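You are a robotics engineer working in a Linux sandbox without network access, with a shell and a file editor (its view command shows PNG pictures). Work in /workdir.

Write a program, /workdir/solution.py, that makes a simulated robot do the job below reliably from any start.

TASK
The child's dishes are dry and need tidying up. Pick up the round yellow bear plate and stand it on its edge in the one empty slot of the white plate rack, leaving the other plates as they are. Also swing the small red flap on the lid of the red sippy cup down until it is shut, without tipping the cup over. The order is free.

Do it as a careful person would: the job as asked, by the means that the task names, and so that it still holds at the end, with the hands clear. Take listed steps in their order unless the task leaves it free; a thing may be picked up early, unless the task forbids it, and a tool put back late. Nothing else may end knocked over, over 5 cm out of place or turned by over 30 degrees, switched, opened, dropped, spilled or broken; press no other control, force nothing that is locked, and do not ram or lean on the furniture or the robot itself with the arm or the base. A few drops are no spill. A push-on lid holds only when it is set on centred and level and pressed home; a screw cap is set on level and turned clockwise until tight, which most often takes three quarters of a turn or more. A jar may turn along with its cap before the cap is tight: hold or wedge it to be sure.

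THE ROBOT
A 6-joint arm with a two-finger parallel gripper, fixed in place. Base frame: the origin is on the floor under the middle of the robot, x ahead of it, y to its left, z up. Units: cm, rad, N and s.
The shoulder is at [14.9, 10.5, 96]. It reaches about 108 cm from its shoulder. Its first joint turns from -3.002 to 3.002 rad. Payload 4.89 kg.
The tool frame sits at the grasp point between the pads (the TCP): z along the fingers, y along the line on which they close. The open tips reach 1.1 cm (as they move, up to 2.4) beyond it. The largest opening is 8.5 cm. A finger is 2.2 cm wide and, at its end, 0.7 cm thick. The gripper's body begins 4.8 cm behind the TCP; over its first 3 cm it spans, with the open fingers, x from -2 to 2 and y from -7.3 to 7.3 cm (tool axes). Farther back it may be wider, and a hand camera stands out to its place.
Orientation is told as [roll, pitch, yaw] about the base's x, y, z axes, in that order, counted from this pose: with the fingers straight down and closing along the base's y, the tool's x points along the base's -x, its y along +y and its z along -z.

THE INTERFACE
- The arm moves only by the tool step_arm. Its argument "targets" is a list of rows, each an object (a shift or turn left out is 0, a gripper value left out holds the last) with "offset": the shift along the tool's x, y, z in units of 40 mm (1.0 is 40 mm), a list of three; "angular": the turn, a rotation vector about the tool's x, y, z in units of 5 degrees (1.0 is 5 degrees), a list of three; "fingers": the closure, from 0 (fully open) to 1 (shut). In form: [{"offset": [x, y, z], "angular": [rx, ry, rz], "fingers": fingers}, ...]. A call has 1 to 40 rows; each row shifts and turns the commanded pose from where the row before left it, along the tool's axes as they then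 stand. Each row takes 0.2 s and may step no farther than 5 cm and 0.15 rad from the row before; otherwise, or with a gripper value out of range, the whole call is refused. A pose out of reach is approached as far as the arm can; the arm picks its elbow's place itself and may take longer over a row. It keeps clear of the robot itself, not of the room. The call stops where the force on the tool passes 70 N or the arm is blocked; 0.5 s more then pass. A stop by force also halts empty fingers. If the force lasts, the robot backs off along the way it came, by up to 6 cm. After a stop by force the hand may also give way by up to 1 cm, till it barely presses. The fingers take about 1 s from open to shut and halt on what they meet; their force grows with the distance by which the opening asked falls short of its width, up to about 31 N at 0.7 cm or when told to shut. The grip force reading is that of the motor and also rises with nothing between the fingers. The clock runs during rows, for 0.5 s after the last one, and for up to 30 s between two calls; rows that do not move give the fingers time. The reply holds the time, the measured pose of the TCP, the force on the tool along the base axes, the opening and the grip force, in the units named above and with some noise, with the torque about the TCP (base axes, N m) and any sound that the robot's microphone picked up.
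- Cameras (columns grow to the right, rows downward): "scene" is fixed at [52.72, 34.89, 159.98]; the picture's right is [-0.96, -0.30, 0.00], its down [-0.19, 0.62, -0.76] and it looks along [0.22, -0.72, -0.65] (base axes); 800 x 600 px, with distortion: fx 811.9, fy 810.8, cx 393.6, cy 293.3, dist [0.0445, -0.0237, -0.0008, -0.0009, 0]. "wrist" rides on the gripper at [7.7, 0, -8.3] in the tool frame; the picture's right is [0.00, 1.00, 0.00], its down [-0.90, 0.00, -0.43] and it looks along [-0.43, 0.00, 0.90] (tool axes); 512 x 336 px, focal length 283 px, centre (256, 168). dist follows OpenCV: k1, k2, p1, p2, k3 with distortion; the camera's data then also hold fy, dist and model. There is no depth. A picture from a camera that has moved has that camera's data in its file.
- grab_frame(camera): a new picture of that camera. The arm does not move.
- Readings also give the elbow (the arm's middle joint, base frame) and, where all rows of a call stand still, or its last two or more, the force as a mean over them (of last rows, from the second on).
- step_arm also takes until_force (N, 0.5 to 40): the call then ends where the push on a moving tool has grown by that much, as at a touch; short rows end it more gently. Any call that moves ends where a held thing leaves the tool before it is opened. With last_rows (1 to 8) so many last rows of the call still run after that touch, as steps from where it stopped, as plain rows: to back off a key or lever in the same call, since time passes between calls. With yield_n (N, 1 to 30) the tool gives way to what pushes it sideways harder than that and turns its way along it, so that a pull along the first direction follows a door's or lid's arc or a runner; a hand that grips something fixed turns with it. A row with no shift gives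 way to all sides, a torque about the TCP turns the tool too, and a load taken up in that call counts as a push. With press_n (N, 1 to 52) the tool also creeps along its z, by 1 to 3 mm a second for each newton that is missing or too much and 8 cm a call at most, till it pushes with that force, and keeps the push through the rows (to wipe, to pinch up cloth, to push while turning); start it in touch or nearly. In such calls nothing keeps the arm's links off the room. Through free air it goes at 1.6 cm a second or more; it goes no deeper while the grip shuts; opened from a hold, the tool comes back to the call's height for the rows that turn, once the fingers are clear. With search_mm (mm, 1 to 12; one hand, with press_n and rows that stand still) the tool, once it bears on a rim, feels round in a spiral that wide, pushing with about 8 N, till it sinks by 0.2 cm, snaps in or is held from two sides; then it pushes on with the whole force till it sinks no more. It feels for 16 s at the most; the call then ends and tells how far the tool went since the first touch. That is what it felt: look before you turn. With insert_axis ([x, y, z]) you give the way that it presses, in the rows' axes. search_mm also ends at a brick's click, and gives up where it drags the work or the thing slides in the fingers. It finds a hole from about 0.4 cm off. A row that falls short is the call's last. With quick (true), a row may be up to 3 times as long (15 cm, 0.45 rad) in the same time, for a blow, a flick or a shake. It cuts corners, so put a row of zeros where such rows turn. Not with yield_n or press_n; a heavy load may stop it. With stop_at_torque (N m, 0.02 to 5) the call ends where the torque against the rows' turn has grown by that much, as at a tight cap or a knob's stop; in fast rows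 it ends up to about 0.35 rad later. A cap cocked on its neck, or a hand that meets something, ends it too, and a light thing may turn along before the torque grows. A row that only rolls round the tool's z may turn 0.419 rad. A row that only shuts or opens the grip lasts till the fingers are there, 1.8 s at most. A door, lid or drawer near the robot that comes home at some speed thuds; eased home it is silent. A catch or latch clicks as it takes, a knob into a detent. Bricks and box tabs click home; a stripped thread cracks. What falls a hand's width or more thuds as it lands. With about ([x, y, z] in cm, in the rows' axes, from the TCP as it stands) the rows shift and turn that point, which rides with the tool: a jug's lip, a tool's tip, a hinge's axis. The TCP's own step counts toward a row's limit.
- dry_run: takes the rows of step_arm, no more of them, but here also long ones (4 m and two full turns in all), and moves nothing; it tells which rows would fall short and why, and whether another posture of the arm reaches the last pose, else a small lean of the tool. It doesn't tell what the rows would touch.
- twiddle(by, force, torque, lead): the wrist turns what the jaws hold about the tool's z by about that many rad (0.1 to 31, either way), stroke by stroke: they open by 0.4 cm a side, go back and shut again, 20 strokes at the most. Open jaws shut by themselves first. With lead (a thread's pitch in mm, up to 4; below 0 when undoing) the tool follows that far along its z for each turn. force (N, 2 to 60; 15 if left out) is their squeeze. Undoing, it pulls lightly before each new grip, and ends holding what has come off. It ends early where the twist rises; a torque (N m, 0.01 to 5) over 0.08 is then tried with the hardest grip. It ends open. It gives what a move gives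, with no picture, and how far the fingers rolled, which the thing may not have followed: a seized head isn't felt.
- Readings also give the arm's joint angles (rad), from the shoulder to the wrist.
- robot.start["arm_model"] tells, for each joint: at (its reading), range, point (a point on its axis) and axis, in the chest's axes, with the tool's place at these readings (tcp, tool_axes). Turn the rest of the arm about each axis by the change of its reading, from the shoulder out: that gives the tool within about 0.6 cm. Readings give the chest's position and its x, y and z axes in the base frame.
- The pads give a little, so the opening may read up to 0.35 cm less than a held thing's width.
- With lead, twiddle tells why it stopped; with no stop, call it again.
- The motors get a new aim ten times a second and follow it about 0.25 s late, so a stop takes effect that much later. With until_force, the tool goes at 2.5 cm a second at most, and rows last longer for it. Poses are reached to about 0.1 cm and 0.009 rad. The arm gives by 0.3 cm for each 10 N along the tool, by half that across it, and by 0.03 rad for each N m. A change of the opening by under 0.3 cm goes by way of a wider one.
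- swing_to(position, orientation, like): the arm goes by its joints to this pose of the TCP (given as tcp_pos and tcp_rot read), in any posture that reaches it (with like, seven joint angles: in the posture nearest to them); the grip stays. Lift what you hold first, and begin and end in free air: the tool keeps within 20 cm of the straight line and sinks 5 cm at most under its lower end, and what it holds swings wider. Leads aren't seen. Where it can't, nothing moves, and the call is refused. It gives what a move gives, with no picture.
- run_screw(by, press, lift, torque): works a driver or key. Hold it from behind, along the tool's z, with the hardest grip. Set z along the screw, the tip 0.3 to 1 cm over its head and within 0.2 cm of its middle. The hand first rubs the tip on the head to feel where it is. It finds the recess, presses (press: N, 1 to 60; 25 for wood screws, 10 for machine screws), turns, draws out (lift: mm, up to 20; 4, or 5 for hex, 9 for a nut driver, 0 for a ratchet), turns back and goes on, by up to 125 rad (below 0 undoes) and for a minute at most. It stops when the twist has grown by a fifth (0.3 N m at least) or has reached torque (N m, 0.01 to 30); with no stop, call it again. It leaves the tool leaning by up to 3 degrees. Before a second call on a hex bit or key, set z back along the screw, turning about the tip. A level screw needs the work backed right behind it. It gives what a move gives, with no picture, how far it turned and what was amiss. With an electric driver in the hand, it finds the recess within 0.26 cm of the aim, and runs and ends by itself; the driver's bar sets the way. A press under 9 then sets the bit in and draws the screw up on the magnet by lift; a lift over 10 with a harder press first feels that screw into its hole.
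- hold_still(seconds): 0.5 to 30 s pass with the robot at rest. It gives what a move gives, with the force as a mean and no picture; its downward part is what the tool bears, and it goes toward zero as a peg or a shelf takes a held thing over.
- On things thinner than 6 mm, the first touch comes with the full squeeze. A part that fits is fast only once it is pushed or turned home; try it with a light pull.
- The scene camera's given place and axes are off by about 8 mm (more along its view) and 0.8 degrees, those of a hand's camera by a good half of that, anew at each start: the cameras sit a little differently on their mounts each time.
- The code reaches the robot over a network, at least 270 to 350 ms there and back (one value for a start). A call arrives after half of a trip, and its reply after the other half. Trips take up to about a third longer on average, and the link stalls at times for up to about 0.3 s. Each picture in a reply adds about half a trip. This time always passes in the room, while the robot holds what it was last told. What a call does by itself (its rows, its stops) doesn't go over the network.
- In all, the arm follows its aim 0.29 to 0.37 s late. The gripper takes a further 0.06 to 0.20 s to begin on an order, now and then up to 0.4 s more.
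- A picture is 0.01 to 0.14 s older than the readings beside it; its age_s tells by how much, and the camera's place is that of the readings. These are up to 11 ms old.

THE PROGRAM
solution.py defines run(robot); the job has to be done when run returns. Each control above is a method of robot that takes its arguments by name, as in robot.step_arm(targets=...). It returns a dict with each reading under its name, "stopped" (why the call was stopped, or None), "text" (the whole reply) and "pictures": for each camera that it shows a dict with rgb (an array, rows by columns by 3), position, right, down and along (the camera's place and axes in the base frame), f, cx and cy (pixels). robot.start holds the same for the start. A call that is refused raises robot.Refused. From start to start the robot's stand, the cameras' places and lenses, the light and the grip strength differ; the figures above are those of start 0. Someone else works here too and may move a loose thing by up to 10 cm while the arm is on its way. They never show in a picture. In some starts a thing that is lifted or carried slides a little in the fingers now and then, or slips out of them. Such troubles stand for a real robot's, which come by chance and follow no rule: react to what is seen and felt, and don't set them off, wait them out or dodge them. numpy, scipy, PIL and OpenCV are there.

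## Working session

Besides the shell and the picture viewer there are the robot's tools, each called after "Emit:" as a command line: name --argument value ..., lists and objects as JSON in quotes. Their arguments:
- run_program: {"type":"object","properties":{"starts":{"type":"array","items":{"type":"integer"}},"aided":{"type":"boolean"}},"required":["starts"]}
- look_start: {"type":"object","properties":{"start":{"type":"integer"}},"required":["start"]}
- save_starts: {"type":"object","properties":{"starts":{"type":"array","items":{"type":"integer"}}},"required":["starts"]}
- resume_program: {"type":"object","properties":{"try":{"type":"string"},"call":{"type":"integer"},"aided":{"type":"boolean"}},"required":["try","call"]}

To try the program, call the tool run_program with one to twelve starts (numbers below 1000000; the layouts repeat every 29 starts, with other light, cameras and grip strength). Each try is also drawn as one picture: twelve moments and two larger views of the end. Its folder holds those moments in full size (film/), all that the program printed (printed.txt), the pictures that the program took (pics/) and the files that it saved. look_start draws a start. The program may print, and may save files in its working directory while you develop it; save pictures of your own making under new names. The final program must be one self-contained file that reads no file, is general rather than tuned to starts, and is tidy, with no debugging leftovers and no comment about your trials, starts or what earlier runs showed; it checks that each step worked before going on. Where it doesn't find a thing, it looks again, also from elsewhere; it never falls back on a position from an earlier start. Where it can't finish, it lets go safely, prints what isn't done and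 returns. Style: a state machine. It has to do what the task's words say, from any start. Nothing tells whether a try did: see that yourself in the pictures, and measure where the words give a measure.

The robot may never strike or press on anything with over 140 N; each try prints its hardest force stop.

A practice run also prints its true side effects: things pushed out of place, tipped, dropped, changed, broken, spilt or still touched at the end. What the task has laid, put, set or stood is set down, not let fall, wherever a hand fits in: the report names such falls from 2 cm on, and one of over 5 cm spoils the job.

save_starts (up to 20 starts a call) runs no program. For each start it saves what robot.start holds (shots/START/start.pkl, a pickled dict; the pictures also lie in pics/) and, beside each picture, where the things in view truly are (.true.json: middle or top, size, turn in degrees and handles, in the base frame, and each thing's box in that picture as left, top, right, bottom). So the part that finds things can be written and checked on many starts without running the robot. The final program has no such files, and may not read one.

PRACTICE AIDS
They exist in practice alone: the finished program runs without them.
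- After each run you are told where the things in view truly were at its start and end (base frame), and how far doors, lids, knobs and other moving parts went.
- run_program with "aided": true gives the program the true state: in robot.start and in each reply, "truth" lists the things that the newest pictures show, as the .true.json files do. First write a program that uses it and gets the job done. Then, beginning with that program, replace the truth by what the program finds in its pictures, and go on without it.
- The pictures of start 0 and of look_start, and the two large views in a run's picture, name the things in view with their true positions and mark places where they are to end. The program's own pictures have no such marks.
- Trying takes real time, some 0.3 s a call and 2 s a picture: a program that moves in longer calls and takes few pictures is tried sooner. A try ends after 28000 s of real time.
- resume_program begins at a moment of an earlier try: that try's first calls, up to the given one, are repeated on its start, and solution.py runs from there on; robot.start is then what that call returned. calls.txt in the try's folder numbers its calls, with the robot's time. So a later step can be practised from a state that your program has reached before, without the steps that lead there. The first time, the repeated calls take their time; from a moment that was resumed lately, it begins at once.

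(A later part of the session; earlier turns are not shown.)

Emit:
run_program --starts '[33,41,46,50,30,12]' --aided true

```text
start 33: the program ran to its end; ended at 146 s after 68 calls; force stops 0; side effects: none; picture: runs/021_start33/film.png
truly, at the start (base frame, cm): yellow bear plate middle [94.0, -11.0, 89.9], turned -90.0 degrees; sippy cup flap middle [81.6, 2.4, 100.1], turned to 110.0 degrees (shut 0.0, open 120.0); sippy cup lid middle [81.8, 2.4, 95.1], turned -86.0 degrees; red sippy cup middle [81.8, 2.4, 93.2], turned -86.0 degrees
truly, at the end (base frame, cm): yellow bear plate middle [80.2, -30.9, 98.8], turned 90.0 degrees; front plate rack slot top [79.7, -30.9, 89.7], turned -90.0 degrees; sippy cup flap middle [80.2, 2.3, 99.3], turned to -0.0 degrees (shut 0.0, open 120.0); sippy cup lid middle [81.8, 2.4, 95.1], turned -86.0 degrees; red sippy cup middle [81.8, 2.4, 93.2], turned -86.0 degrees; tap spout middle [98.5, 19.2, 116.5], turned to 0.0 degrees (shut -35.0, open 75.0); drying rack rod middle [87.3, 4.6, 88.4], turned to 0.0 degrees (shut -60.0, open 75.0); drying rack rod middle [87.3, 6.4, 88.4], turned to -0.0 degrees (shut -60.0, open 75.0); drying rack rod middle [87.3, 2.7, 88.4], turned to -0.0 degrees (shut -60.0, open 75.0); drying rack rod middle [87.3, 8.3, 88.4], turned to 0.0 degrees (shut -60.0, open 75.0); drying rack rod middle [87.3, 0.9, 88.4], turned to 0.0 degrees (shut -60.0, open 75.0); drying rack rod middle [87.3, 10.1, 88.4], turned to -0.0 degrees (shut -60.0, open 75.0); drying rack rod middle [87.3, -1.0, 88.4], turned to -0.0 degrees (shut -60.0, open 75.0); drying rack rod middle [87.3, -2.9, 88.4], turned to 0.0 degrees (shut -60.0, open 75.0); drying rack rod middle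 [87.3, -4.7, 88.4], turned to 0.0 degrees (shut -60.0, open 75.0); roll-up drying rack middle [87.3, -6.6, 88.4], turned -90.0 degrees
truly, parts that move: sippy cup flap turns from 0 (shut) to 120 (open) degrees: 110 at the start, -0 to 110 on the way, -0 at the end; drying rack rod turns from -60 (shut) to 75 (open) degrees: -0 at the start, -0.1 to -0 on the way, -0.1 at the end; drying rack rod turns from -60 (shut) to 75 (open) degrees: 0 at the start, -0.1 to 0.1 on the way, 0.1 at the end; drying rack rod turns from -60 (shut) to 75 (open) degrees: 0 at the start, 0 to 0.1 on the way, 0 at the end; drying rack rod turns from -60 (shut) to 75 (open) degrees: -0 at the start, -0 to -0 on the way, -0 at the end; drying rack rod turns from -60 (shut) to 75 (open) degrees: 0 at the start, 0 to 0 on the way, -0 at the end; drying rack rod turns from -60 (shut) to 75 (open) degrees: 0 at the start, 0 to 0 on the way, 0 at the end; drying rack rod turns from -60 (shut) to 75 (open) degrees: -0 at the start, -0 to -0 on the way, 0 at the end
Done: the yellow plate stands in the rack and the sippy cup's flap is shut.

start 41: the program ran to its end; ended at 127 s after 60 calls; force stops 0; side effects: none; picture: runs/021_start41/film.png
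truly, at the start (base frame, cm): yellow bear plate middle [89.0, -16.0, 89.9], turned -90.0 degrees; sippy cup flap middle [76.6, -2.6, 100.1], turned to 110.0 degrees (shut 0.0, open 120.0)
truly, at the end (base frame, cm): yellow bear plate middle [75.2, -35.9, 98.9], turned 91.0 degrees; front plate rack slot top [74.7, -35.9, 89.7], turned -90.0 degrees; sippy cup flap middle [75.2, -2.7, 99.3], turned to -0.0 degrees (shut 0.0, open 120.0); sippy cup lid middle [76.8, -2.6, 95.1], turned -86.0 degrees; red sippy cup middle [76.8, -2.6, 93.2], turned -86.0 degrees; tap spout middle [93.5, 14.1, 116.5], turned to 0.0 degrees (shut -35.0, open 75.0); drying rack rod middle [82.2, 1.4, 88.4], turned to 0.0 degrees (shut -60.0, open 75.0); drying rack rod middle [82.2, -0.4, 88.4], turned to -0.0 degrees (shut -60.0, open 75.0); drying rack rod middle [82.2, 3.3, 88.4], turned to -0.0 degrees (shut -60.0, open 75.0); drying rack rod middle [82.2, -2.3, 88.4], turned to 0.0 degrees (shut -60.0, open 75.0); drying rack rod middle [82.2, 5.2, 88.4], turned to -0.0 degrees (shut -60.0, open 75.0); drying rack rod middle [82.2, -4.1, 88.4], turned to -0.0 degrees (shut -60.0, open 75.0); drying rack rod middle [82.2, -6.0, 88.4], turned to 0.0 degrees (shut -60.0, open 75.0); drying rack rod middle [82.2, -7.8, 88.4], turned to 0.0 degrees (shut -60.0, open 75.0); drying rack rod middle [82.2, -9.7, 88.4], turned to -0.0 degrees (shut -60.0, open 75.0); roll-up drying rack middle [82.2, -11.6, 88.4], turned -90.0 degrees
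truly, parts that move: sippy cup flap turns from 0 (shut) to 120 (open) degrees: 110 at the start, -0 to 110 on the way, -0 at the end; drying rack rod turns from -60 (shut) to 75 (open) degrees: 0 at the start, 0 to 0 on the way, 0 at the end; drying rack rod turns from -60 (shut) to 75 (open) degrees: -0 at the start, -0 to -0 on the way, -0 at the end; drying rack rod turns from -60 (shut) to 75 (open) degrees: -0 at the start, -0 to -0 on the way, -0 at the end; drying rack rod turns from -60 (shut) to 75 (open) degrees: 0 at the start, 0 to 0 on the way, 0 at the end; drying rack rod turns from -60 (shut) to 75 (open) degrees: 0 at the start, 0 to 0 on the way, 0 at the end; drying rack rod turns from -60 (shut) to 75 (open) degrees: 0 at the start, 0 to 0 on the way, -0 at the end; drying rack rod turns from -60 (shut) to 75 (open) degrees: -0 at the start, -0 to -0 on the way, -0 at the end
Done: the yellow plate stands in the rack and the sippy cup's flap is shut.

start 46: the program ran to its end; ended at 129 s after 60 calls; force stops 0; side effects: none; picture: runs/021_start46/film.png
truly, at the start (base frame, cm): yellow bear plate middle [84.0, -11.0, 89.9], turned -90.0 degrees; front plate rack slot top [69.7, -30.9, 89.7], turned -90.0 degrees; sippy cup flap middle [71.6, 2.4, 100.1], turned to 110.0 degrees (shut 0.0, open 120.0); sippy cup lid middle [71.8, 2.4, 95.1], turned -86.0 degrees; red sippy cup middle [71.8, 2.4, 93.2], turned -86.0 degrees; drying rack rod middle [77.3, -2.9, 88.4], turned to 0.0 degrees (shut -60.0, open 75.0); drying rack rod middle [77.3, -1.0, 88.4], turned to -0.0 degrees (shut -60.0, open 75.0); drying rack rod middle [77.3, -4.7, 88.4], turned to 0.0 degrees (shut -60.0, open 75.0); drying rack rod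 middle [77.3, 0.9, 88.4], turned to 0.0 degrees (shut -60.0, open 75.0); roll-up drying rack middle [77.3, -6.6, 88.4], turned -90.0 degrees; drying rack rod middle [77.3, 2.7, 88.4], turned to -0.0 degrees (shut -60.0, open 75.0); drying rack rod middle [77.3, -8.4, 88.4], turned to -0.0 degrees (shut -60.0, open 75.0); drying rack rod middle [77.3, 4.6, 88.4], turned to 0.0 degrees (shut -60.0, open 75.0); drying rack rod middle [77.3, -10.3, 88.4], turned to 0.0 degrees (shut -60.0, open 75.0); drying rack rod middle [77.3, 6.4, 88.4], turned to 0.0 degrees (shut -60.0, open 75.0); drying rack rod middle [77.3, -12.1, 88.4], turned to -0.0 degrees (shut -60.0, open 75.0)
truly, at the end (base frame, cm): yellow bear plate middle [70.1, -30.9, 98.8], turned 91.0 degrees; front plate rack slot top [69.7, -30.9, 89.7], turned -90.0 degrees; sippy cup flap middle [70.2, 2.3, 99.3], turned to -0.0 degrees (shut 0.0, open 120.0); sippy cup lid middle [71.8, 2.4, 95.1], turned -86.0 degrees; red sippy cup middle [71.8, 2.4, 93.2], turned -86.0 degrees; tap spout middle [88.5, 19.2, 116.5], turned to 0.0 degrees (shut -35.0, open 75.0); drying rack rod middle [77.3, 6.4, 88.4], turned to 0.0 degrees (shut -60.0, open 75.0); drying rack rod middle [77.3, 4.6, 88.4], turned to -0.0 degrees (shut -60.0, open 75.0); drying rack rod middle [77.3, 8.3, 88.4], turned to -0.0 degrees (shut -60.0, open 75.0); drying rack rod middle [77.3, 2.7, 88.4], turned to 0.0 degrees (shut -60.0, open 75.0); drying rack rod middle [77.3, 10.1, 88.4], turned to 0.0 degrees (shut -60.0, open 75.0); drying rack rod middle [77.3, 0.9, 88.4], turned to 0.0 degrees (shut -60.0, open 75.0); drying rack rod middle [77.3, -1.0, 88.4], turned to -0.0 degrees (shut -60.0, open 75.0); drying rack rod middle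 [77.3, -2.9, 88.4], turned to 0.0 degrees (shut -60.0, open 75.0); drying rack rod middle [77.3, -4.7, 88.4], turned to -0.0 degrees (shut -60.0, open 75.0); roll-up drying rack middle [77.3, -6.6, 88.4], turned -90.0 degrees
truly, parts that move: sippy cup flap turns from 0 (shut) to 120 (open) degrees: 110 at the start, -0 to 110 on the way, -0 at the end; drying rack rod turns from -60 (shut) to 75 (open) degrees: 0 at the start, 0 to 0 on the way, 0 at the end; drying rack rod turns from -60 (shut) to 75 (open) degrees: -0 at the start, -0 to -0 on the way, -0 at the end; drying rack rod turns from -60 (shut) to 75 (open) degrees: 0 at the start, 0 to 0 on the way, -0 at the end; drying rack rod turns from -60 (shut) to 75 (open) degrees: 0 at the start, 0 to 0 on the way, 0 at the end; drying rack rod turns from -60 (shut) to 75 (open) degrees: -0 at the start, -0 to -0 on the way, 0 at the end; drying rack rod turns from -60 (shut) to 75 (open) degrees: -0 at the start, -0 to -0 on the way, -0 at the end; drying rack rod turns from -60 (shut) to 75 (open) degrees: 0 at the start, 0 to 0 on the way, -0 at the end
Done: the yellow plate stands in the rack and the sippy cup's flap is shut.

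start 50: the program ran to its end; ended at 153 s after 68 calls; force stops 0; side effects: none; picture: runs/021_start50/film.png
truly, at the start (base frame, cm): yellow bear plate middle [94.0, -11.0, 89.9], turned -90.0 degrees; sippy cup flap middle [81.6, 2.4, 100.1], turned to 110.0 degrees (shut 0.0, open 120.0)
truly, at the end (base frame, cm): yellow bear plate middle [80.1, -30.9, 98.8], turned 90.0 degrees; front plate rack slot top [79.7, -30.9, 89.7], turned -90.0 degrees; sippy cup flap middle [80.2, 2.2, 99.3], turned to -0.0 degrees (shut 0.0, open 120.0); sippy cup lid middle [81.8, 2.4, 95.1], turned -86.0 degrees; red sippy cup middle [81.8, 2.4, 93.2], turned -86.0 degrees; tap spout middle [98.5, 19.1, 116.5], turned to 0.0 degrees (shut -35.0, open 75.0); drying rack rod middle [87.3, 4.6, 88.4], turned to -0.0 degrees (shut -60.0, open 75.0); drying rack rod middle [87.3, 6.4, 88.4], turned to 0.0 degrees (shut -60.0, open 75.0); drying rack rod middle [87.3, 2.7, 88.4], turned to 0.0 degrees (shut -60.0, open 75.0); drying rack rod middle [87.3, 8.3, 88.4], turned to -0.0 degrees (shut -60.0, open 75.0); drying rack rod middle [87.3, 0.8, 88.4], turned to -0.0 degrees (shut -60.0, open 75.0); drying rack rod middle [87.3, 10.1, 88.4], turned to -0.0 degrees (shut -60.0, open 75.0); drying rack rod middle [87.3, -1.0, 88.4], turned to 0.0 degrees (shut -60.0, open 75.0); drying rack rod middle [87.3, -2.9, 88.4], turned to 0.0 degrees (shut -60.0, open 75.0); drying rack rod middle [87.3, -4.7, 88.4], turned to -0.0 degrees (shut -60.0, open 75.0); roll-up drying rack middle [87.3, -6.6, 88.4], turned -90.0 degrees
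truly, parts that move: sippy cup flap turns from 0 (shut) to 120 (open) degrees: 110 at the start, -0 to 110 on the way, -0 at the end; middle clip jaw turns from 0 (shut) to 28 (open) degrees: -0 at the start, -0 to -0 on the way, -0 at the end; tap spout turns from -35 (shut) to 75 (open) degrees: 0 at the start, 0 to 0 on the way, 0 at the end; drying rack rod turns from -60 (shut) to 75 (open) degrees: -0 at the start, -0 to -0 on the way, -0 at the end; drying rack rod turns from -60 (shut) to 75 (open) degrees: 0 at the start, -0.1 to 0 on the way, 0 at the end; drying rack rod turns from -60 (shut) to 75 (open) degrees: 0 at the start, 0 to 0 on the way, 0 at the end; drying rack rod turns from -60 (shut) to 75 (open) degrees: -0 at the start, -0 to -0 on the way, -0 at the end; drying rack rod turns from -60 (shut) to 75 (open) degrees: 0 at the start, 0 to 0 on the way, -0 at the end
The plate did not find the bottom of the slot.
Done: the yellow plate stands in the rack and the sippy cup's flap is shut.

start 30: the program ran to its end; ended at 134 s after 60 calls; force stops 0; side effects: none; picture: runs/021_start30/film.png
truly, at the start (base frame, cm): yellow bear plate middle [94.0, -11.0, 89.9], turned -90.0 degrees; sippy cup flap middle [81.6, 2.4, 100.1], turned to 110.0 degrees (shut 0.0, open 120.0)
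truly, at the end (base frame, cm): yellow bear plate middle [80.1, -30.9, 98.8], turned 90.0 degrees; front plate rack slot top [79.7, -30.9, 89.7], turned -90.0 degrees; sippy cup flap middle [80.2, 2.2, 99.3], turned to -0.0 degrees (shut 0.0, open 120.0); sippy cup lid middle [81.8, 2.4, 95.1], turned -86.0 degrees; red sippy cup middle [81.8, 2.4, 93.2], turned -86.0 degrees; tap spout middle [98.5, 19.1, 116.5], turned to 0.0 degrees (shut -35.0, open 75.0); drying rack rod middle [87.3, 4.6, 88.4], turned to -0.0 degrees (shut -60.0, open 75.0); drying rack rod middle [87.3, 6.4, 88.4], turned to 0.0 degrees (shut -60.0, open 75.0); drying rack rod middle [87.3, 2.7, 88.4], turned to 0.0 degrees (shut -60.0, open 75.0); drying rack rod middle [87.3, 8.3, 88.4], turned to 0.0 degrees (shut -60.0, open 75.0); drying rack rod middle [87.3, 0.8, 88.4], turned to -0.0 degrees (shut -60.0, open 75.0); drying rack rod middle [87.3, 10.1, 88.4], turned to -0.0 degrees (shut -60.0, open 75.0); drying rack rod middle [87.3, -1.0, 88.4], turned to -0.0 degrees (shut -60.0, open 75.0); drying rack rod middle [87.3, -2.9, 88.4], turned to 0.0 degrees (shut -60.0, open 75.0); drying rack rod middle [87.3, -4.7, 88.4], turned to 0.0 degrees (shut -60.0, open 75.0); roll-up drying rack middle [87.3, -6.6, 88.4], turned -90.0 degrees
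truly, parts that move: sippy cup flap turns from 0 (shut) to 120 (open) degrees: 110 at the start, -0 to 110 on the way, -0 at the end; drying rack rod turns from -60 (shut) to 75 (open) degrees: 0 at the start, 0 to 0 on the way, 0 at the end; drying rack rod turns from -60 (shut) to 75 (open) degrees: -0 at the start, -0 to -0 on the way, -0 at the end; middle clip jaw turns from 0 (shut) to 28 (open) degrees: -0 at the start, -0 to -0 on the way, -0 at the end; drying rack rod turns from -60 (shut) to 75 (open) degrees: -0 at the start, -0 to -0 on the way, -0 at the end; drying rack rod turns from -60 (shut) to 75 (open) degrees: 0 at the start, 0 to 0 on the way, 0 at the end; drying rack rod turns from -60 (shut) to 75 (open) degrees: -0 at the start, -0.1 to -0 on the way, -0.1 at the end; drying rack rod turns from -60 (shut) to 75 (open) degrees: 0 at the start, 0 to 0 on the way, 0 at the end
Done: the yellow plate stands in the rack and the sippy cup's flap is shut.

start 12: the program ran to its end; ended at 130 s after 60 calls; force stops 0; side effects: none; picture: runs/021_start12/film.png
truly, at the start (base frame, cm): yellow bear plate middle [89.0, -16.0, 89.9], turned -90.0 degrees; front plate rack slot top [74.7, -35.9, 89.7], turned -90.0 degrees; sippy cup flap middle [76.6, -2.6, 100.1], turned to 110.0 degrees (shut 0.0, open 120.0); heater temperature dial middle [79.8, 48.5, 143.0], turned to 0.0 degrees (shut -45.0, open 45.0)
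truly, at the end (base frame, cm): yellow bear plate middle [75.2, -35.9, 98.8], turned 90.0 degrees; front plate rack slot top [74.7, -35.9, 89.7], turned -90.0 degrees; sippy cup flap middle [75.2, -2.8, 99.3], turned to -0.0 degrees (shut 0.0, open 120.0); sippy cup lid middle [76.8, -2.6, 95.1], turned -86.0 degrees; red sippy cup middle [76.8, -2.6, 93.2], turned -86.0 degrees; tap spout middle [93.5, 14.1, 116.5], turned to 0.0 degrees (shut -35.0, open 75.0); drying rack rod middle [82.3, 1.4, 88.4], turned to -0.0 degrees (shut -60.0, open 75.0); drying rack rod middle [82.3, -0.4, 88.4], turned to -0.0 degrees (shut -60.0, open 75.0); drying rack rod middle [82.3, 3.3, 88.4], turned to 0.0 degrees (shut -60.0, open 75.0); drying rack rod middle [82.3, -2.3, 88.4], turned to 0.0 degrees (shut -60.0, open 75.0); drying rack rod middle [82.3, 5.1, 88.4], turned to -0.0 degrees (shut -60.0, open 75.0); drying rack rod middle [82.3, -4.2, 88.4], turned to -0.0 degrees (shut -60.0, open 75.0); drying rack rod middle [82.3, -6.0, 88.4], turned to -0.0 degrees (shut -60.0, open 75.0); drying rack rod middle [82.3, -7.9, 88.4], turned to 0.0 degrees (shut -60.0, open 75.0); drying rack rod middle [82.3, -9.7, 88.4], turned to -0.0 degrees (shut -60.0, open 75.0); roll-up drying rack middle [82.3, -11.6, 88.4], turned -90.0 degrees
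truly, parts that move: sippy cup flap turns from 0 (shut) to 120 (open) degrees: 110 at the start, -0 to 110 on the way, -0 at the end; heater temperature dial turns from -45 (shut) to 45 (open) degrees: 0 at the start, 0 to 0 on the way, 0 at the end; drying rack rod turns from -60 (shut) to 75 (open) degrees: -0 at the start, -0 to -0 on the way, -0 at the end; drying rack rod turns from -60 (shut) to 75 (open) degrees: 0 at the start, -0.1 to 0 on the way, 0 at the end; drying rack rod turns from -60 (shut) to 75 (open) degrees: 0 at the start, 0 to 0 on the way, 0 at the end; drying rack rod turns from -60 (shut) to 75 (open) degrees: -0 at the start, -0 to -0 on the way, -0 at the end; drying rack rod turns from -60 (shut) to 75 (open) degrees: 0 at the start, 0 to 0 on the way, 0 at the end; drying rack rod turns from -60 (shut) to 75 (open) degrees: 0 at the start, 0 to 0 on the way, 0 at the end
Done: the yellow plate stands in the rack and the sippy cup's flap is shut.
```

```bash
cd /workdir; python sm.py 021 | cut -c1-430
```

```text
021_start12 ok rel [8.1, 7.9, 8.7, None, None] seat [109.16] Fmax 6 tilt 85 ['(-6, 1, 6)'] []
021_start30 ok rel [8.0, 7.8, 8.0, None, None] seat [108.5] Fmax 5 tilt 85 ['(-6, 1, 6)'] []
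021_start33 SURVEY MEASURE_SLOT PLAN_GRASP APPROACH GRIP TIP_UP LIFT ENTER SEAT RELEASE CHECK_PLATE CHECK_FLAP CHECK_FLAP CHECK_FLAP SHUT_FLAP CHECK_FLAP FINISH rel [8.1, 7.9, 8.1, None, None] seat [108.58] Fmax 7 tilt 85 ['(-6, 1, 6)'] []
021_start41 ok rel [8.0, 7.9, 8.7, None, None] seat [109.13] Fmax 8 tilt 85 ['(-12, 1, 6)'] []
021_start46 ok rel [7.9, 7.7, 9.0, None, None] seat [109.29] Fmax 7 tilt 84 ['(-6, 1, 6)'] []
021_start50 SURVEY MEASURE_SLOT PLAN_GRASP APPROACH GRIP TIP_UP LIFT ENTER SEAT HOLD_OVER_SLOT ENTER SEAT RELEASE CHECK_PLATE CHECK_FLAP SHUT_FLAP CHECK_FLAP FINISH rel [7.9, 7.8, 8.0, None, None, 8.0, 8.0, None, None] seat [108.79] Fmax 7 tilt 85 ['(-6, 1, 6)'] []
```

```bash
cd /workdir; sed -n '/^GRIP/,/^CHECK_PLATE/p' runs/021_start50/moves.txt | sed -E 's/slot \(array.*grasp/grasp/; s/np.float64//g; s/array//g' | cut -c1-140 | head -60; echo; grep -E "^[A-Z]|->" runs/021_start33/moves.txt | sed -E 's/plate \(array.*cup \(/cup (/; s/np.float64//g; s/array//g' | cut -c1-120 | grep -B1 -- "->" | grep -v "^--" | paste - - | cut -c1-150
```

```text
GRIP
   23 4 4 [81.82, -9.77, 92.67] F [0.0, 0.2, 0.0] w 3.2 t 47.0   
   24 8 3 [81.84, -9.79, 92.01] F [0.4, 0.5, 0.4] w 3.17 t 49.6 stopped in row 8: the force on the tool changed by as much a  
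   25 1  [81.83, -9.77, 92.21] F [0.4, 0.2, -0.2] w 3.18 t 51.0   
   26 11 8 [86.06, -10.15, 92.02] F [-1.3, 0.3, -1.5] w 3.23 t 54.2   
   27 1  [85.63, -10.3, 91.51] F [0.4, 0.7, 2.5] w 1.8 t 56.1   
   28 1  [85.36, -10.18, 91.11] F [3.6, -1.5, 3.1] w 0.65 t 58.1   
   29 1  [85.34, -10.13, 91.17] F [3.9, -0.6, 5.3] w 0.46 t 59.7   
   30 pic {'camera': 'wrist'}
      TRUTH yellow bear plate [ 94.8 -11.3  90. ] -92.0 1 None
   -> TIP_UP cpu 0.4 plate (([ 94.53, -11.42,  90.06]), ([-0.02, -0.01,  1.  ]), (0.71)) grasp (-6, 1, 6)
TIP_UP
   31 20  [83.94, -9.96, 103.03] F [0.8, -1.3, 0.3] w 0.46 t 65.8   
   32 pic {'camera': 'wrist'}
      TRUTH yellow bear plate [ 89.4 -10.8  95.2] -96.0 47 None
   -> LIFT cpu 0.5 plate (([ 89.17, -10.82,  95.29]), ([ 0.72, -0.14,  0.68]), (0.73)) grasp (-6, 1, 6)
LIFT
   33 40  [78.48, -11.96, 114.2] F [0.0, 0.3, -3.0] w 0.46 t 75.9   
   34 pic {'camera': 'wrist'}
      TRUTH yellow bear plate [ 79.8 -11.6 104.6] 87.0 91 None
   -> ENTER cpu 0.4 plate (([ 80.05, -11.57, 104.85]), ([-1.  ,  0.04, -0.  ]), (0.74)) grasp (-6, 1, 6)
ENTER
   35 2  [78.0, -11.98, 114.16] F [-0.2, -0.7, -3.4] w 0.46 t 78.3   
   36 33 4 [78.2, -31.52, 110.5] F [0.8, 0.2, -4.5] w 0.46 t 87.3   
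   37 pic {'camera': 'wrist'}
   -> SEAT cpu 0.0 plate (([ 79.7 , -31.08, 101.14]), ([-1.,  0.,  0.]), (0.74)) grasp (-6, 1, 6)
SEAT
   38 pic {'camera': 'wrist'}
   39 32 4 [76.88, -31.37, 111.59] F [2.6, 0.5, -2.6] w 0.46 t 92.3 stopped in row 12: the force on the tool changed by as much   
   -> HOLD_OVER_SLOT cpu 0.5 plate (([ 80.09, -30.77, 100.71]), ([-1.  , -0.02, -0.01]), (0.57)) grasp (-6, 1, 6)
HOLD_OVER_SLOT
   40 10  [76.46, -31.66, 124.46] F [0.2, -0.2, -3.4] w 0.46 t 95.5   
   41 pic {'camera': 'wrist'}
      TRUTH yellow bear plate [ 78.1 -31.3 115. ] 86.0 92 None
   42 pic {'camera': 'wrist'}
   -> ENTER cpu 0.5 plate (([ 78.56, -31.31, 114.71]), ([-1.  ,  0.06, -0.02]), (0.67)) grasp (-6, 1, 6)
ENTER
   43 3  [77.7, -31.68, 124.47] F [-0.3, -0.8, -3.8] w 0.46 t 98.8   
   44 23 4 [77.76, -31.43, 110.83] F [0.5, -0.7, -3.6] w 0.4 t 105.4   
   45 pic {'camera': 'wrist'}
   -> SEAT cpu 0.0 plate (([ 79.67, -30.92, 101.05]), ([-1., -0., -0.]), (0.67)) grasp (-6, 1, 6)
SEAT
   46 pic {'camera': 'wrist'}
   47 24 4 [77.15, -31.35, 108.79] F [0.5, 0.5, -2.6] w 0.4 t 111.7 stopped in row 20: the force on the tool changed by as much   
   -> RELEASE cpu 0.4 plate (([ 79.49, -30.82,  98.56]), ([-1.  , -0.01,  0.  ]), (0.62)) grasp (-6, 1, 6)
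RELEASE
   48 5 3 [78.45, -31.45, 108.89] F [1.2, 0.2, -3.3] w 0.4 t 113.7   
   49 1  [78.48, -31.45, 108.93] F [1.3, 0.2, 1.0] w 1.7 t 115.4   
   50 8  [74.08, -31.78, 114.33] F [-1.2, 0.0, 0.2] w 1.66 t 118.1   
   -> CHECK_PLATE cpu 0.0 plate (([ 80.13, -30.92,  98.57]), ([-1.  , -0.  ,  0.07]), (0.62)) grasp (-6, 1, 6)
CHECK_PLATE

SURVEY	   -> MEASURE_SLOT cpu 0.6 cup (([82.46,  1.97, 98.71]), 88, (0.87)) flap None grasp None
MEASURE_SLOT	   -> PLAN_GRASP cpu 0.1 cup (([82.46,  1.97, 98.71]), 88, (0.87)) flap None grasp None
PLAN_GRASP	   -> APPROACH cpu 1.8 cup (([81.75,  2.39, 98.9 ]), 92, (0.87)) flap None grasp (-6, 1, 6)
APPROACH	   -> GRIP cpu 0.6 cup (([81.75,  2.39, 98.9 ]), 92, (0.87)) flap None grasp (-6, 1, 6)
GRIP	   -> TIP_UP cpu 0.4 cup (([81.75,  2.39, 98.9 ]), 92, (0.87)) flap None grasp (-6, 1, 6)
TIP_UP	   -> LIFT cpu 0.4 cup (([81.75,  2.39, 98.9 ]), 92, (0.87)) flap None grasp (-6, 1, 6)
LIFT	   -> ENTER cpu 0.5 cup (([81.75,  2.39, 98.9 ]), 92, (0.87)) flap None grasp (-6, 1, 6)
ENTER	   -> SEAT cpu 0.0 cup (([81.75,  2.39, 98.9 ]), 92, (0.87)) flap None grasp (-6, 1, 6)
SEAT	   -> RELEASE cpu 0.4 cup (([81.75,  2.39, 98.9 ]), 92, (0.87)) flap None grasp (-6, 1, 6)
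RELEASE	   -> CHECK_PLATE cpu 0.0 cup (([81.75,  2.39, 98.9 ]), 92, (0.87)) flap None grasp (-6, 1, 6)
CHECK_PLATE	   -> CHECK_FLAP cpu 0.1 cup (([81.75,  2.39, 98.9 ]), 92, (0.87)) flap None grasp (-6, 1, 6)
CHECK_FLAP	   -> CHECK_FLAP cpu 0.1 cup (([ 80.15,   2.95, 101.09]), 108, 0.0) flap None grasp (-6, 1, 6)
CHECK_FLAP	   -> CHECK_FLAP cpu 0.1 cup (([80.53,  2.91, 99.09]), 104, 0.0) flap None grasp (-6, 1, 6)
CHECK_FLAP	   -> SHUT_FLAP cpu 0.3 cup (([81.85,  2.32, 98.79]), 96, (0.88)) flap [184.86 106.26] grasp (-6, 1, 6)
SHUT_FLAP	   -> CHECK_FLAP cpu 0.1 cup (([81.85,  2.32, 98.79]), 96, (0.88)) flap [184.86 106.26] grasp (-6, 1, 6)
CHECK_FLAP	   -> FINISH cpu 0.4 cup (([81.81,  2.33, 98.8 ]), 96, (0.86)) flap [183.43  -0.5 ] grasp (-6, 1, 6)
FINISH	   -> None cpu 0.0 cup (([81.81,  2.33, 98.8 ]), 96, (0.86)) flap [183.43  -0.5 ] grasp (-6, 1, 6)
```

```bash
cd /workdir; ls; wc -l src/*.py; cat build.sh; cat src/a_base.py src/b_plate.py
```

```text
ba.py
build.sh
cal0.py
clean.py
data.py
e1.py
e2.py
e3.py
e4.py
e5.py
e6.py
e7.py
kin.py
lib.py
mk.sh
moves.txt
pics
runs
shots
sm.py
solution.py
src
src_v1
start0
tmp
tools.py
tv.py
x1.py
x2.py
  266 src/a_base.py
  102 src/b_plate.py
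   88 src/c_rack.py
   97 src/d_cup.py
  174 src/e_arm.py
  389 src/f_job.py
   42 src/z_dev.py
 1158 total
#!/bin/bash
cd /workdir; cat src/a_base.py src/b_plate.py src/c_rack.py src/d_cup.py src/e_arm.py src/f_job.py > clean.py
if [ "$1" = final ]; then cp clean.py solution.py; else cat clean.py src/z_dev.py $1 > solution.py; fi
python -c "import ast;ast.parse(open('solution.py').read())"
"""Stand the yellow bear plate in the rack's empty slot and shut the sippy cup's flap.

Lengths are in cm, forces in N, and angles in degrees unless a name says otherwise.
"""
from collections import Counter
from dataclasses import dataclass, replace
from enum import Enum, auto
from itertools import product

import cv2
import numpy as np
from scipy.interpolate import CubicSpline
from scipy.ndimage import gaussian_filter1d, map_coordinates
from scipy.optimize import least_squares
from scipy.spatial import ConvexHull, cKDTree
from scipy.spatial.transform import Rotation

X, Y, Z = np.eye(3)

# The robot. What belongs to the hand is given in the tool's axes.
SHOULDER = np.array([14.9, 10.5, 96.0])
ARM_REACH = 108.0
REACH_POINTING_DOWN = 72.0
FINGERS_DOWN = np.diag([-1.0, 1.0, -1.0])
FULL_OPENING = 8.5
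FINGER_TIP = 2.35
FINGER_WIDTH = 2.2
CAMERA_PLACE = np.array([7.7, 0.0, -8.3])
CAMERA_AXES = np.array([[0.0, 1.0, 0.0], [-0.903, 0.0, -0.429], [-0.429, 0.0, 0.903]]).T
HAND_BALLS = np.array([  # x, y, z, radius
    (0, -1.5, 1, 1.3), (0, 1.5, 1, 1.3), (0, -2.5, -2.3, 2), (0, 2.5, -2.3, 2), (0, -4.2, -6.3, 2), (0, 4.2, -6.3, 2),
    (0, 0, -9, 3.8), (0, 0, -14, 3.8), (0, 0, -19, 4.5), (0, 0, -24, 6), (-3.8, 0, -10, 2), (7.4, 0, -9.7, 2.4)])

# The plate: a flat floor with a straight wall that rises to the rim.
PLATE_RADIUS = 9.43
PLATE_FOOT_RADIUS = 7.3
PLATE_DEPTH = 2.1
PLATE_WALL_SLOPE = 42.0

# The rack: M-shaped wires; half of one as (sideways, height over the counter).
WIRE_SHAPE = [(0, 8.4), (1.2, 8.6), (2.1, 9.2), (2.65, 10.2), (2.85, 11.5), (2.9, 13), (3.2, 14.3),
              (4.3, 14.85), (5.2, 14.5), (6.2, 13.7), (7.0, 12.4), (7.4, 11), (7.5, 9)]
WIRE_PITCH = 4.3
WIRE_WIDTH = 0.55
RACK_SLOTS = 5
SEAT_HEIGHT = 11.1  # of the middle of a plate that stands in a slot
RISE_OVER_SLOT = 14.5  # from there, to be clear of the wires
RISE_IN_SLOT = 2.0  # from there, to be clear of the rack's frame
ROOM_TO_TURN = 19.5  # from the slot's middle sideways, for a plate to turn clear of the others

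# The cup, from the middle of the grey disc on its lid, with x the way in which the flap shuts.
CUP_HEIGHT = 9.9
CUP_RADIUS = 4.4
CUP_HANDLE_REACH = 7.0
LID_DISC_RADIUS = 3.35
FLAP_HINGE = np.array([0.76, 0.0, 0.67])
FLAP_BOXES = [((-0.27, 2.08), (-1.3, 1.3), (0.0, 0.35)), ((2.08, 2.6), (-0.7, 0.7), (0.0, 0.08))]
FLAP_SHUT_ANGLE = 8.0

# The grip on the plate's wall.
GRIP_OPENING = 3.2
TIP_ON_GROUND = 0.45  # height of the lower pad's edge when its finger touches the ground
MAX_SLIDE = 0.45  # in the fingers, beyond which a plate is taken anew while its edge is still down
CARRY_TILT = 90.0 - PLATE_WALL_SLOPE  # of the plate when the fingers point straight down

MAX_VISITS = 6  # of any one state


# ---------------------------------------------------------------- geometry

def unit(vector):
    return np.asarray(vector, float) / np.linalg.norm(vector)


def turn(axis, degrees):
    return Rotation.from_rotvec(unit(axis) * np.radians(degrees)).as_matrix()


def heading(degrees):
    return turn(Z, degrees) @ X


def bearing(vector):
    return np.degrees(np.arctan2(vector[1], vector[0]))


def angle_between(a, b):
    return np.degrees(np.arccos(np.clip(unit(a) @ unit(b), -1, 1)))


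def plane_axes(normal):
    first = unit(np.cross(normal, np.eye(3)[np.argmin(np.abs(normal))]))
    return first, np.cross(normal, first)


def circle(centre, normal, radius, count):
    first, second = plane_axes(normal)
    angles = np.linspace(0, 2 * np.pi, count, endpoint=False)[:, None]
    return centre + radius * (np.cos(angles) * first + np.sin(angles) * second)


def ease(share, begin=0.0, end=1.0):
    """How far a move has come that starts and stops gently between two shares of the time."""
    return (1 - np.cos(np.pi * np.clip((share - begin) / (end - begin), 0, 1))) / 2


def moments(count):
    return np.linspace(0, 1, count + 1)[1:]


def within_reach(point):
    return np.linalg.norm(point - SHOULDER) < ARM_REACH + 10


@dataclass
class Pose:
    at: np.ndarray
    axes: np.ndarray

    def shifted(self, shift):
        return Pose(self.at + shift, self.axes)

    def turned(self, rotation, about):
        return Pose(about + rotation @ (self.at - about), rotation @ self.axes)

    def backed_off(self, distance):
        return self.shifted(-distance * self.axes[:, 2])

    def rotation_to(self, other):
        return Rotation.from_matrix(self.axes.T @ other.axes).as_rotvec()

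    def distance_to(self, other):
        """How far the hand has to move, its turning included."""
        return np.linalg.norm(other.at - self.at) + 20 * np.linalg.norm(self.rotation_to(other))

    def toward(self, other, share):
        return Pose(self.at + share * (other.at - self.at),
                    self.axes @ Rotation.from_rotvec(share * self.rotation_to(other)).as_matrix())

    def gently_to(self, other):
        return [self.toward(other, ease(t)) for t in moments(2 + int(self.distance_to(other) / 2))]


# ---------------------------------------------------------------- pictures

def grey_gain(picture):
    """The gain for each colour that makes a picture's bright greys neutral."""
    pixels = np.float32(picture['rgb'][::3, ::3]).reshape(-1, 3)
    gain = np.ones(3, np.float32)
    for tolerance in (0.3, 0.15, 0.08):
        scaled = pixels * gain
        top = scaled.max(1)
        grey = (pixels.max(1) < 248) & (top > 110) & (top - scaled.min(1) < tolerance * top)
        if grey.sum() > 200:
            gain = np.median(pixels[grey].mean(1, keepdims=True) / pixels[grey], axis=0)
    return gain


class View:
    """A picture as maps of colour, with its camera.

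    `mount` is the camera's error on its mount: a shift and a rotation vector in its own axes.
    """

    def __init__(self, picture, gain, mount):
        self.mount = mount
        self.given_origin = np.array(picture['position'], float)
        axes = np.column_stack([picture['right'], picture['down'], picture['along']])
        self.given_axes = Rotation.from_matrix(axes).as_matrix()
        self.focal = np.array([picture['f'], picture.get('fy', picture['f'])])
        self.centre = np.array([picture['cx'], picture['cy']])
        rgb = np.float32(picture['rgb'])
        if picture.get('dist') is not None:
            lens = np.vstack([np.column_stack([np.diag(self.focal), self.centre]), Z])
            rgb = cv2.undistort(rgb, lens, np.array(picture['dist'], float))
        headroom = np.clip((255 - rgb.max(2, keepdims=True)) / 12, 0, 1)
        rgb = cv2.GaussianBlur(rgb * (1 + headroom * (gain - 1)), (0, 0), 0.7)
        red, green, blue = cv2.split(rgb)
        self.size = np.array(red.shape[::-1])
        self.light = rgb.max(2) + 15
        self.pale = rgb.min(2) + 15
        self.yellow = (green - blue - 0.75 * np.maximum(red - green, 0)) / self.light
        self.orange = np.minimum(red - green, green - blue) / self.light
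        self.red = (red - green - np.abs(green - blue)) / self.light
        self.mint = np.minimum(green - (red + blue) / 2, green - red) / self.light
        self.warm = np.clip(np.minimum(red - blue, 3 * (green - blue)) / self.light, 0, 0.5)

    def pose(self, mount=None):
        mount = self.mount if mount is None else mount
        return (self.given_origin + self.given_axes @ mount[:3],
                self.given_axes @ Rotation.from_rotvec(mount[3:]).as_matrix())

    def project(self, points, mount=None):
        origin, axes = self.pose(mount)
        local = (points - origin) @ axes
        return local[..., :2] / np.maximum(local[..., 2:], 1e-3) * self.focal + self.centre

    def pixels_per_cm(self, points):
        origin, axes = self.pose()
        return self.focal[0] / np.maximum((points - origin) @ axes[:, 2], 1e-3)

    def at_depth(self, pixel, depth):
        origin, axes = self.pose()
        return origin + np.multiply.outer(depth, axes @ np.append((pixel - self.centre) / self.focal, 1))

    def at_height(self, pixel, height):
        origin = self.pose()[0]
        ray = self.at_depth(pixel, 1.0) - origin
        return origin + np.multiply.outer((height - origin[2]) / min(ray[2], -1e-3), ray)

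    def shows(self, pixels):
        return np.all((pixels >= 0) & (pixels <= self.size - 1), axis=-1)


def sample(image, pixels):
    return map_coordinates(image, [pixels[..., 1], pixels[..., 0]], order=1, cval=0.0)


def blobs(mask, min_area):
    """Each patch of a mask, as its middle and the mask of its pixels."""
    count, labels, stats, middles = cv2.connectedComponentsWithStats(np.uint8(mask))
    return [(middles[i], labels == i) for i in range(1, count) if stats[i, cv2.CC_STAT_AREA] >= min_area]


def fit_curve(views, curve, detect, start, prior, reaches, fit_mount=False):
    """Move a model curve onto the lines that the pictures show.

    curve(values) gives the curve's points, detect(view, points, lines) scores each pixel on the
    lines that cross the curve, prior holds how far each value may be off, and reaches how far
    to search in each round. Returns the values, the mount and the share of the curve seen.
    """
    count = len(start)
    values = np.r_[start, views[0].mount] if fit_mount else np.array(start, float)
    expected = np.r_[start, np.zeros(6)][:len(values)]
    spread = np.r_[prior, [0.35] * 3, [0.008] * 3][:len(values)]

    def drawn(view, values):
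        return view.project(curve(values[:count]), values[count:] if fit_mount else None)

    def misses(values):
        return np.concatenate([np.sum((drawn(view, values)[seen] - found) * across, axis=1)
                               for view, seen, found, across in matches])

    for reach in reaches:
        matches = []
        for view in views:
            points, pixels = curve(values[:count]), drawn(view, values)
            along = np.gradient(pixels, axis=0)
            across = along[:, ::-1] * [1, -1] / (np.linalg.norm(along, axis=1, keepdims=True) + 1e-9)
            span = np.clip(reach * np.median(view.pixels_per_cm(points)), 2.0, 60.0)
            steps = np.arange(-np.ceil(span) - 10, np.ceil(span) + 10.1, 0.5)
            score = detect(view, points, pixels[:, None] + steps[:, None] * across[:, None])
            score = np.where(np.abs(steps) <= span, score * (1 - 0.5 * (steps / span) ** 2), 0)
            best = score.argmax(1)
            seen = (score.max(1) > 0) & view.shows(pixels)
            matches.append((view, seen, (pixels + steps[best, None] * across)[seen], across[seen]))
        if sum(match[1].sum() for match in matches) < 12:
            return values[:count], views[0].mount, 0.0

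        def cost(values):
            miss = misses(values) / max(1.0, span / 6)
            return np.r_[np.sign(miss) * np.sqrt(np.log1p(miss ** 2)), 1.5 * (values - expected) / spread]

        values = least_squares(cost, values, x_scale=spread, max_nfev=15).x
    share = np.sum(np.abs(misses(values)) < 1.5) / (len(views) * len(points))
    return values[:count], values[count:] if fit_mount else views[0].mount, share


# ---------------------------------------------------------------- seeing the plate

@dataclass
class Plate:
    centre: np.ndarray  # of the rim's circle
    normal: np.ndarray  # out of the plate's face
    share: float = 0.0  # of the rim that was seen

    @property
    def tilt(self):
        return angle_between(self.normal, Z)

    @property
    def bottom(self):
        return self.outline()[:, 2].min()

    def outline(self):
        return np.vstack([circle(self.centre, self.normal, PLATE_RADIUS, 36),
                          circle(self.centre - PLATE_DEPTH * self.normal, self.normal, PLATE_FOOT_RADIUS, 36)])

    def carried(self, old, new):
        """The plate after the hand that holds it went from one pose to another."""
        rotation = new.axes @ old.axes.T
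        return Plate(new.at + rotation @ (self.centre - old.at), rotation @ self.normal, self.share)


def best_seen(things, least_share):
    return max((thing for thing in things if thing and thing.share > least_share),
               key=lambda thing: thing.share, default=None)


def rim_edge(view, points, lines):
    """Score where yellow ends, going outward."""
    middle = view.project(points.mean(0))
    outward = np.sign(np.sum((lines[:, -1] - lines[:, 0]) * (lines[:, 0] + lines[:, -1] - 2 * middle), axis=1))
    yellow = sample(view.yellow, lines)
    before, after = np.roll(yellow, 7, axis=1), np.roll(yellow, -7, axis=1)
    inner = np.where(outward[:, None] > 0, before, after)
    outer = np.where(outward[:, None] > 0, after, before)
    light = sample(view.light, lines)
    fall = -outward[:, None] * gaussian_filter1d(np.maximum(yellow, 0) * light, 2, axis=1, order=1)
    is_edge = (inner > 0.05) & (outer < 0.6 * inner) & view.shows(lines)
    return np.where(is_edge, np.maximum(fall, 0), 0)


def fit_plate(views, guess, reach=1.5, lean=0.3):
    """Refine a guess of the plate; `lean` (rad) is how far its normal may be off."""
    first, second = plane_axes(guess.normal)
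    rim = circle(np.zeros(3), guess.normal, PLATE_RADIUS, 120)

    def tipped(values):
        return Rotation.from_rotvec(values[3] * first + values[4] * second).as_matrix()

    values, _, share = fit_curve(views, lambda v: v[:3] + rim @ tipped(v).T, rim_edge,
                                 np.r_[guess.centre, 0, 0], [3 * reach] * 3 + [lean] * 2,
                                 [reach, reach / 2, 0.4, 0.25])
    return Plate(values[:3], tipped(values) @ guess.normal, share)


def find_bears(view):
    """Orange patches on yellow, each as its middle and its radius in pixels."""
    bears = []
    for threshold in (0.28, 0.22, 0.16):
        orange = cv2.morphologyEx(np.uint8(view.orange > threshold), cv2.MORPH_CLOSE, np.ones((5, 5)))
        for middle, patch in blobs(orange, 100):
            radius = np.sqrt(patch.sum() / np.pi)
            if any(np.linalg.norm(middle - other) < size and radius < 1.3 * size for other, size in bears):
                continue
            gap = cv2.distanceTransform(np.uint8(~patch), cv2.DIST_L2, 3)
            around = (gap > 0.3 * radius) & (gap < 0.7 * radius)
            if around.any() and np.mean((view.yellow[around] > 0.05) & (view.orange[around] < threshold)) > 0.6:
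                bears.append((middle, radius))
    return bears


def guess_plates(view, bear, normals):
    """The likeliest plates about a bear, among those that face one of these ways."""
    middle, radius = bear
    yellow = np.clip(view.yellow, 0, 0.12)
    places = view.at_depth(middle, view.focal[0] / radius * np.geomspace(1.5, 4.5, 45))
    guesses = []
    for normal in normals:
        if normal @ unit(view.pose()[0] - places[0]) > 0.2:
            centres = places + 0.8 * PLATE_DEPTH * normal
            inside, outside = (sample(yellow, view.project(centres[:, None] + circle(0, normal, size, 40)))
                               for size in (PLATE_RADIUS - 1, PLATE_RADIUS + 1))
            contrast = (inside - outside).mean(1)
            guesses.append((contrast.max(), Plate(centres[contrast.argmax()], normal)))
    guesses.sort(key=lambda guess: -guess[0])
    return [plate for contrast, plate in guesses[:6] if contrast > 0.03 and within_reach(plate.centre)]


def find_plate(views, any_tilt=True):
    """Find a bear with a round yellow rim about it: lying level or, failing that, at any tilt."""
    bears = [(view, bear) for view in views for bear in find_bears(view)]
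    plates = [fit_plate(views, guess, 2.0, 0.01) for view, bear in bears for guess in guess_plates(view, bear, [Z])]
    if any_tilt and not best_seen(plates, 0.85):
        normals = [turn(Z, way) @ turn(Y, tilt) @ Z for tilt in range(10, 91, 16) for way in range(0, 360, 15)]
        plates += [fit_plate(views, guess, 2.0) for view, bear in bears for guess in guess_plates(view, bear, normals)]
    return best_seen(plates, 0.55)
```

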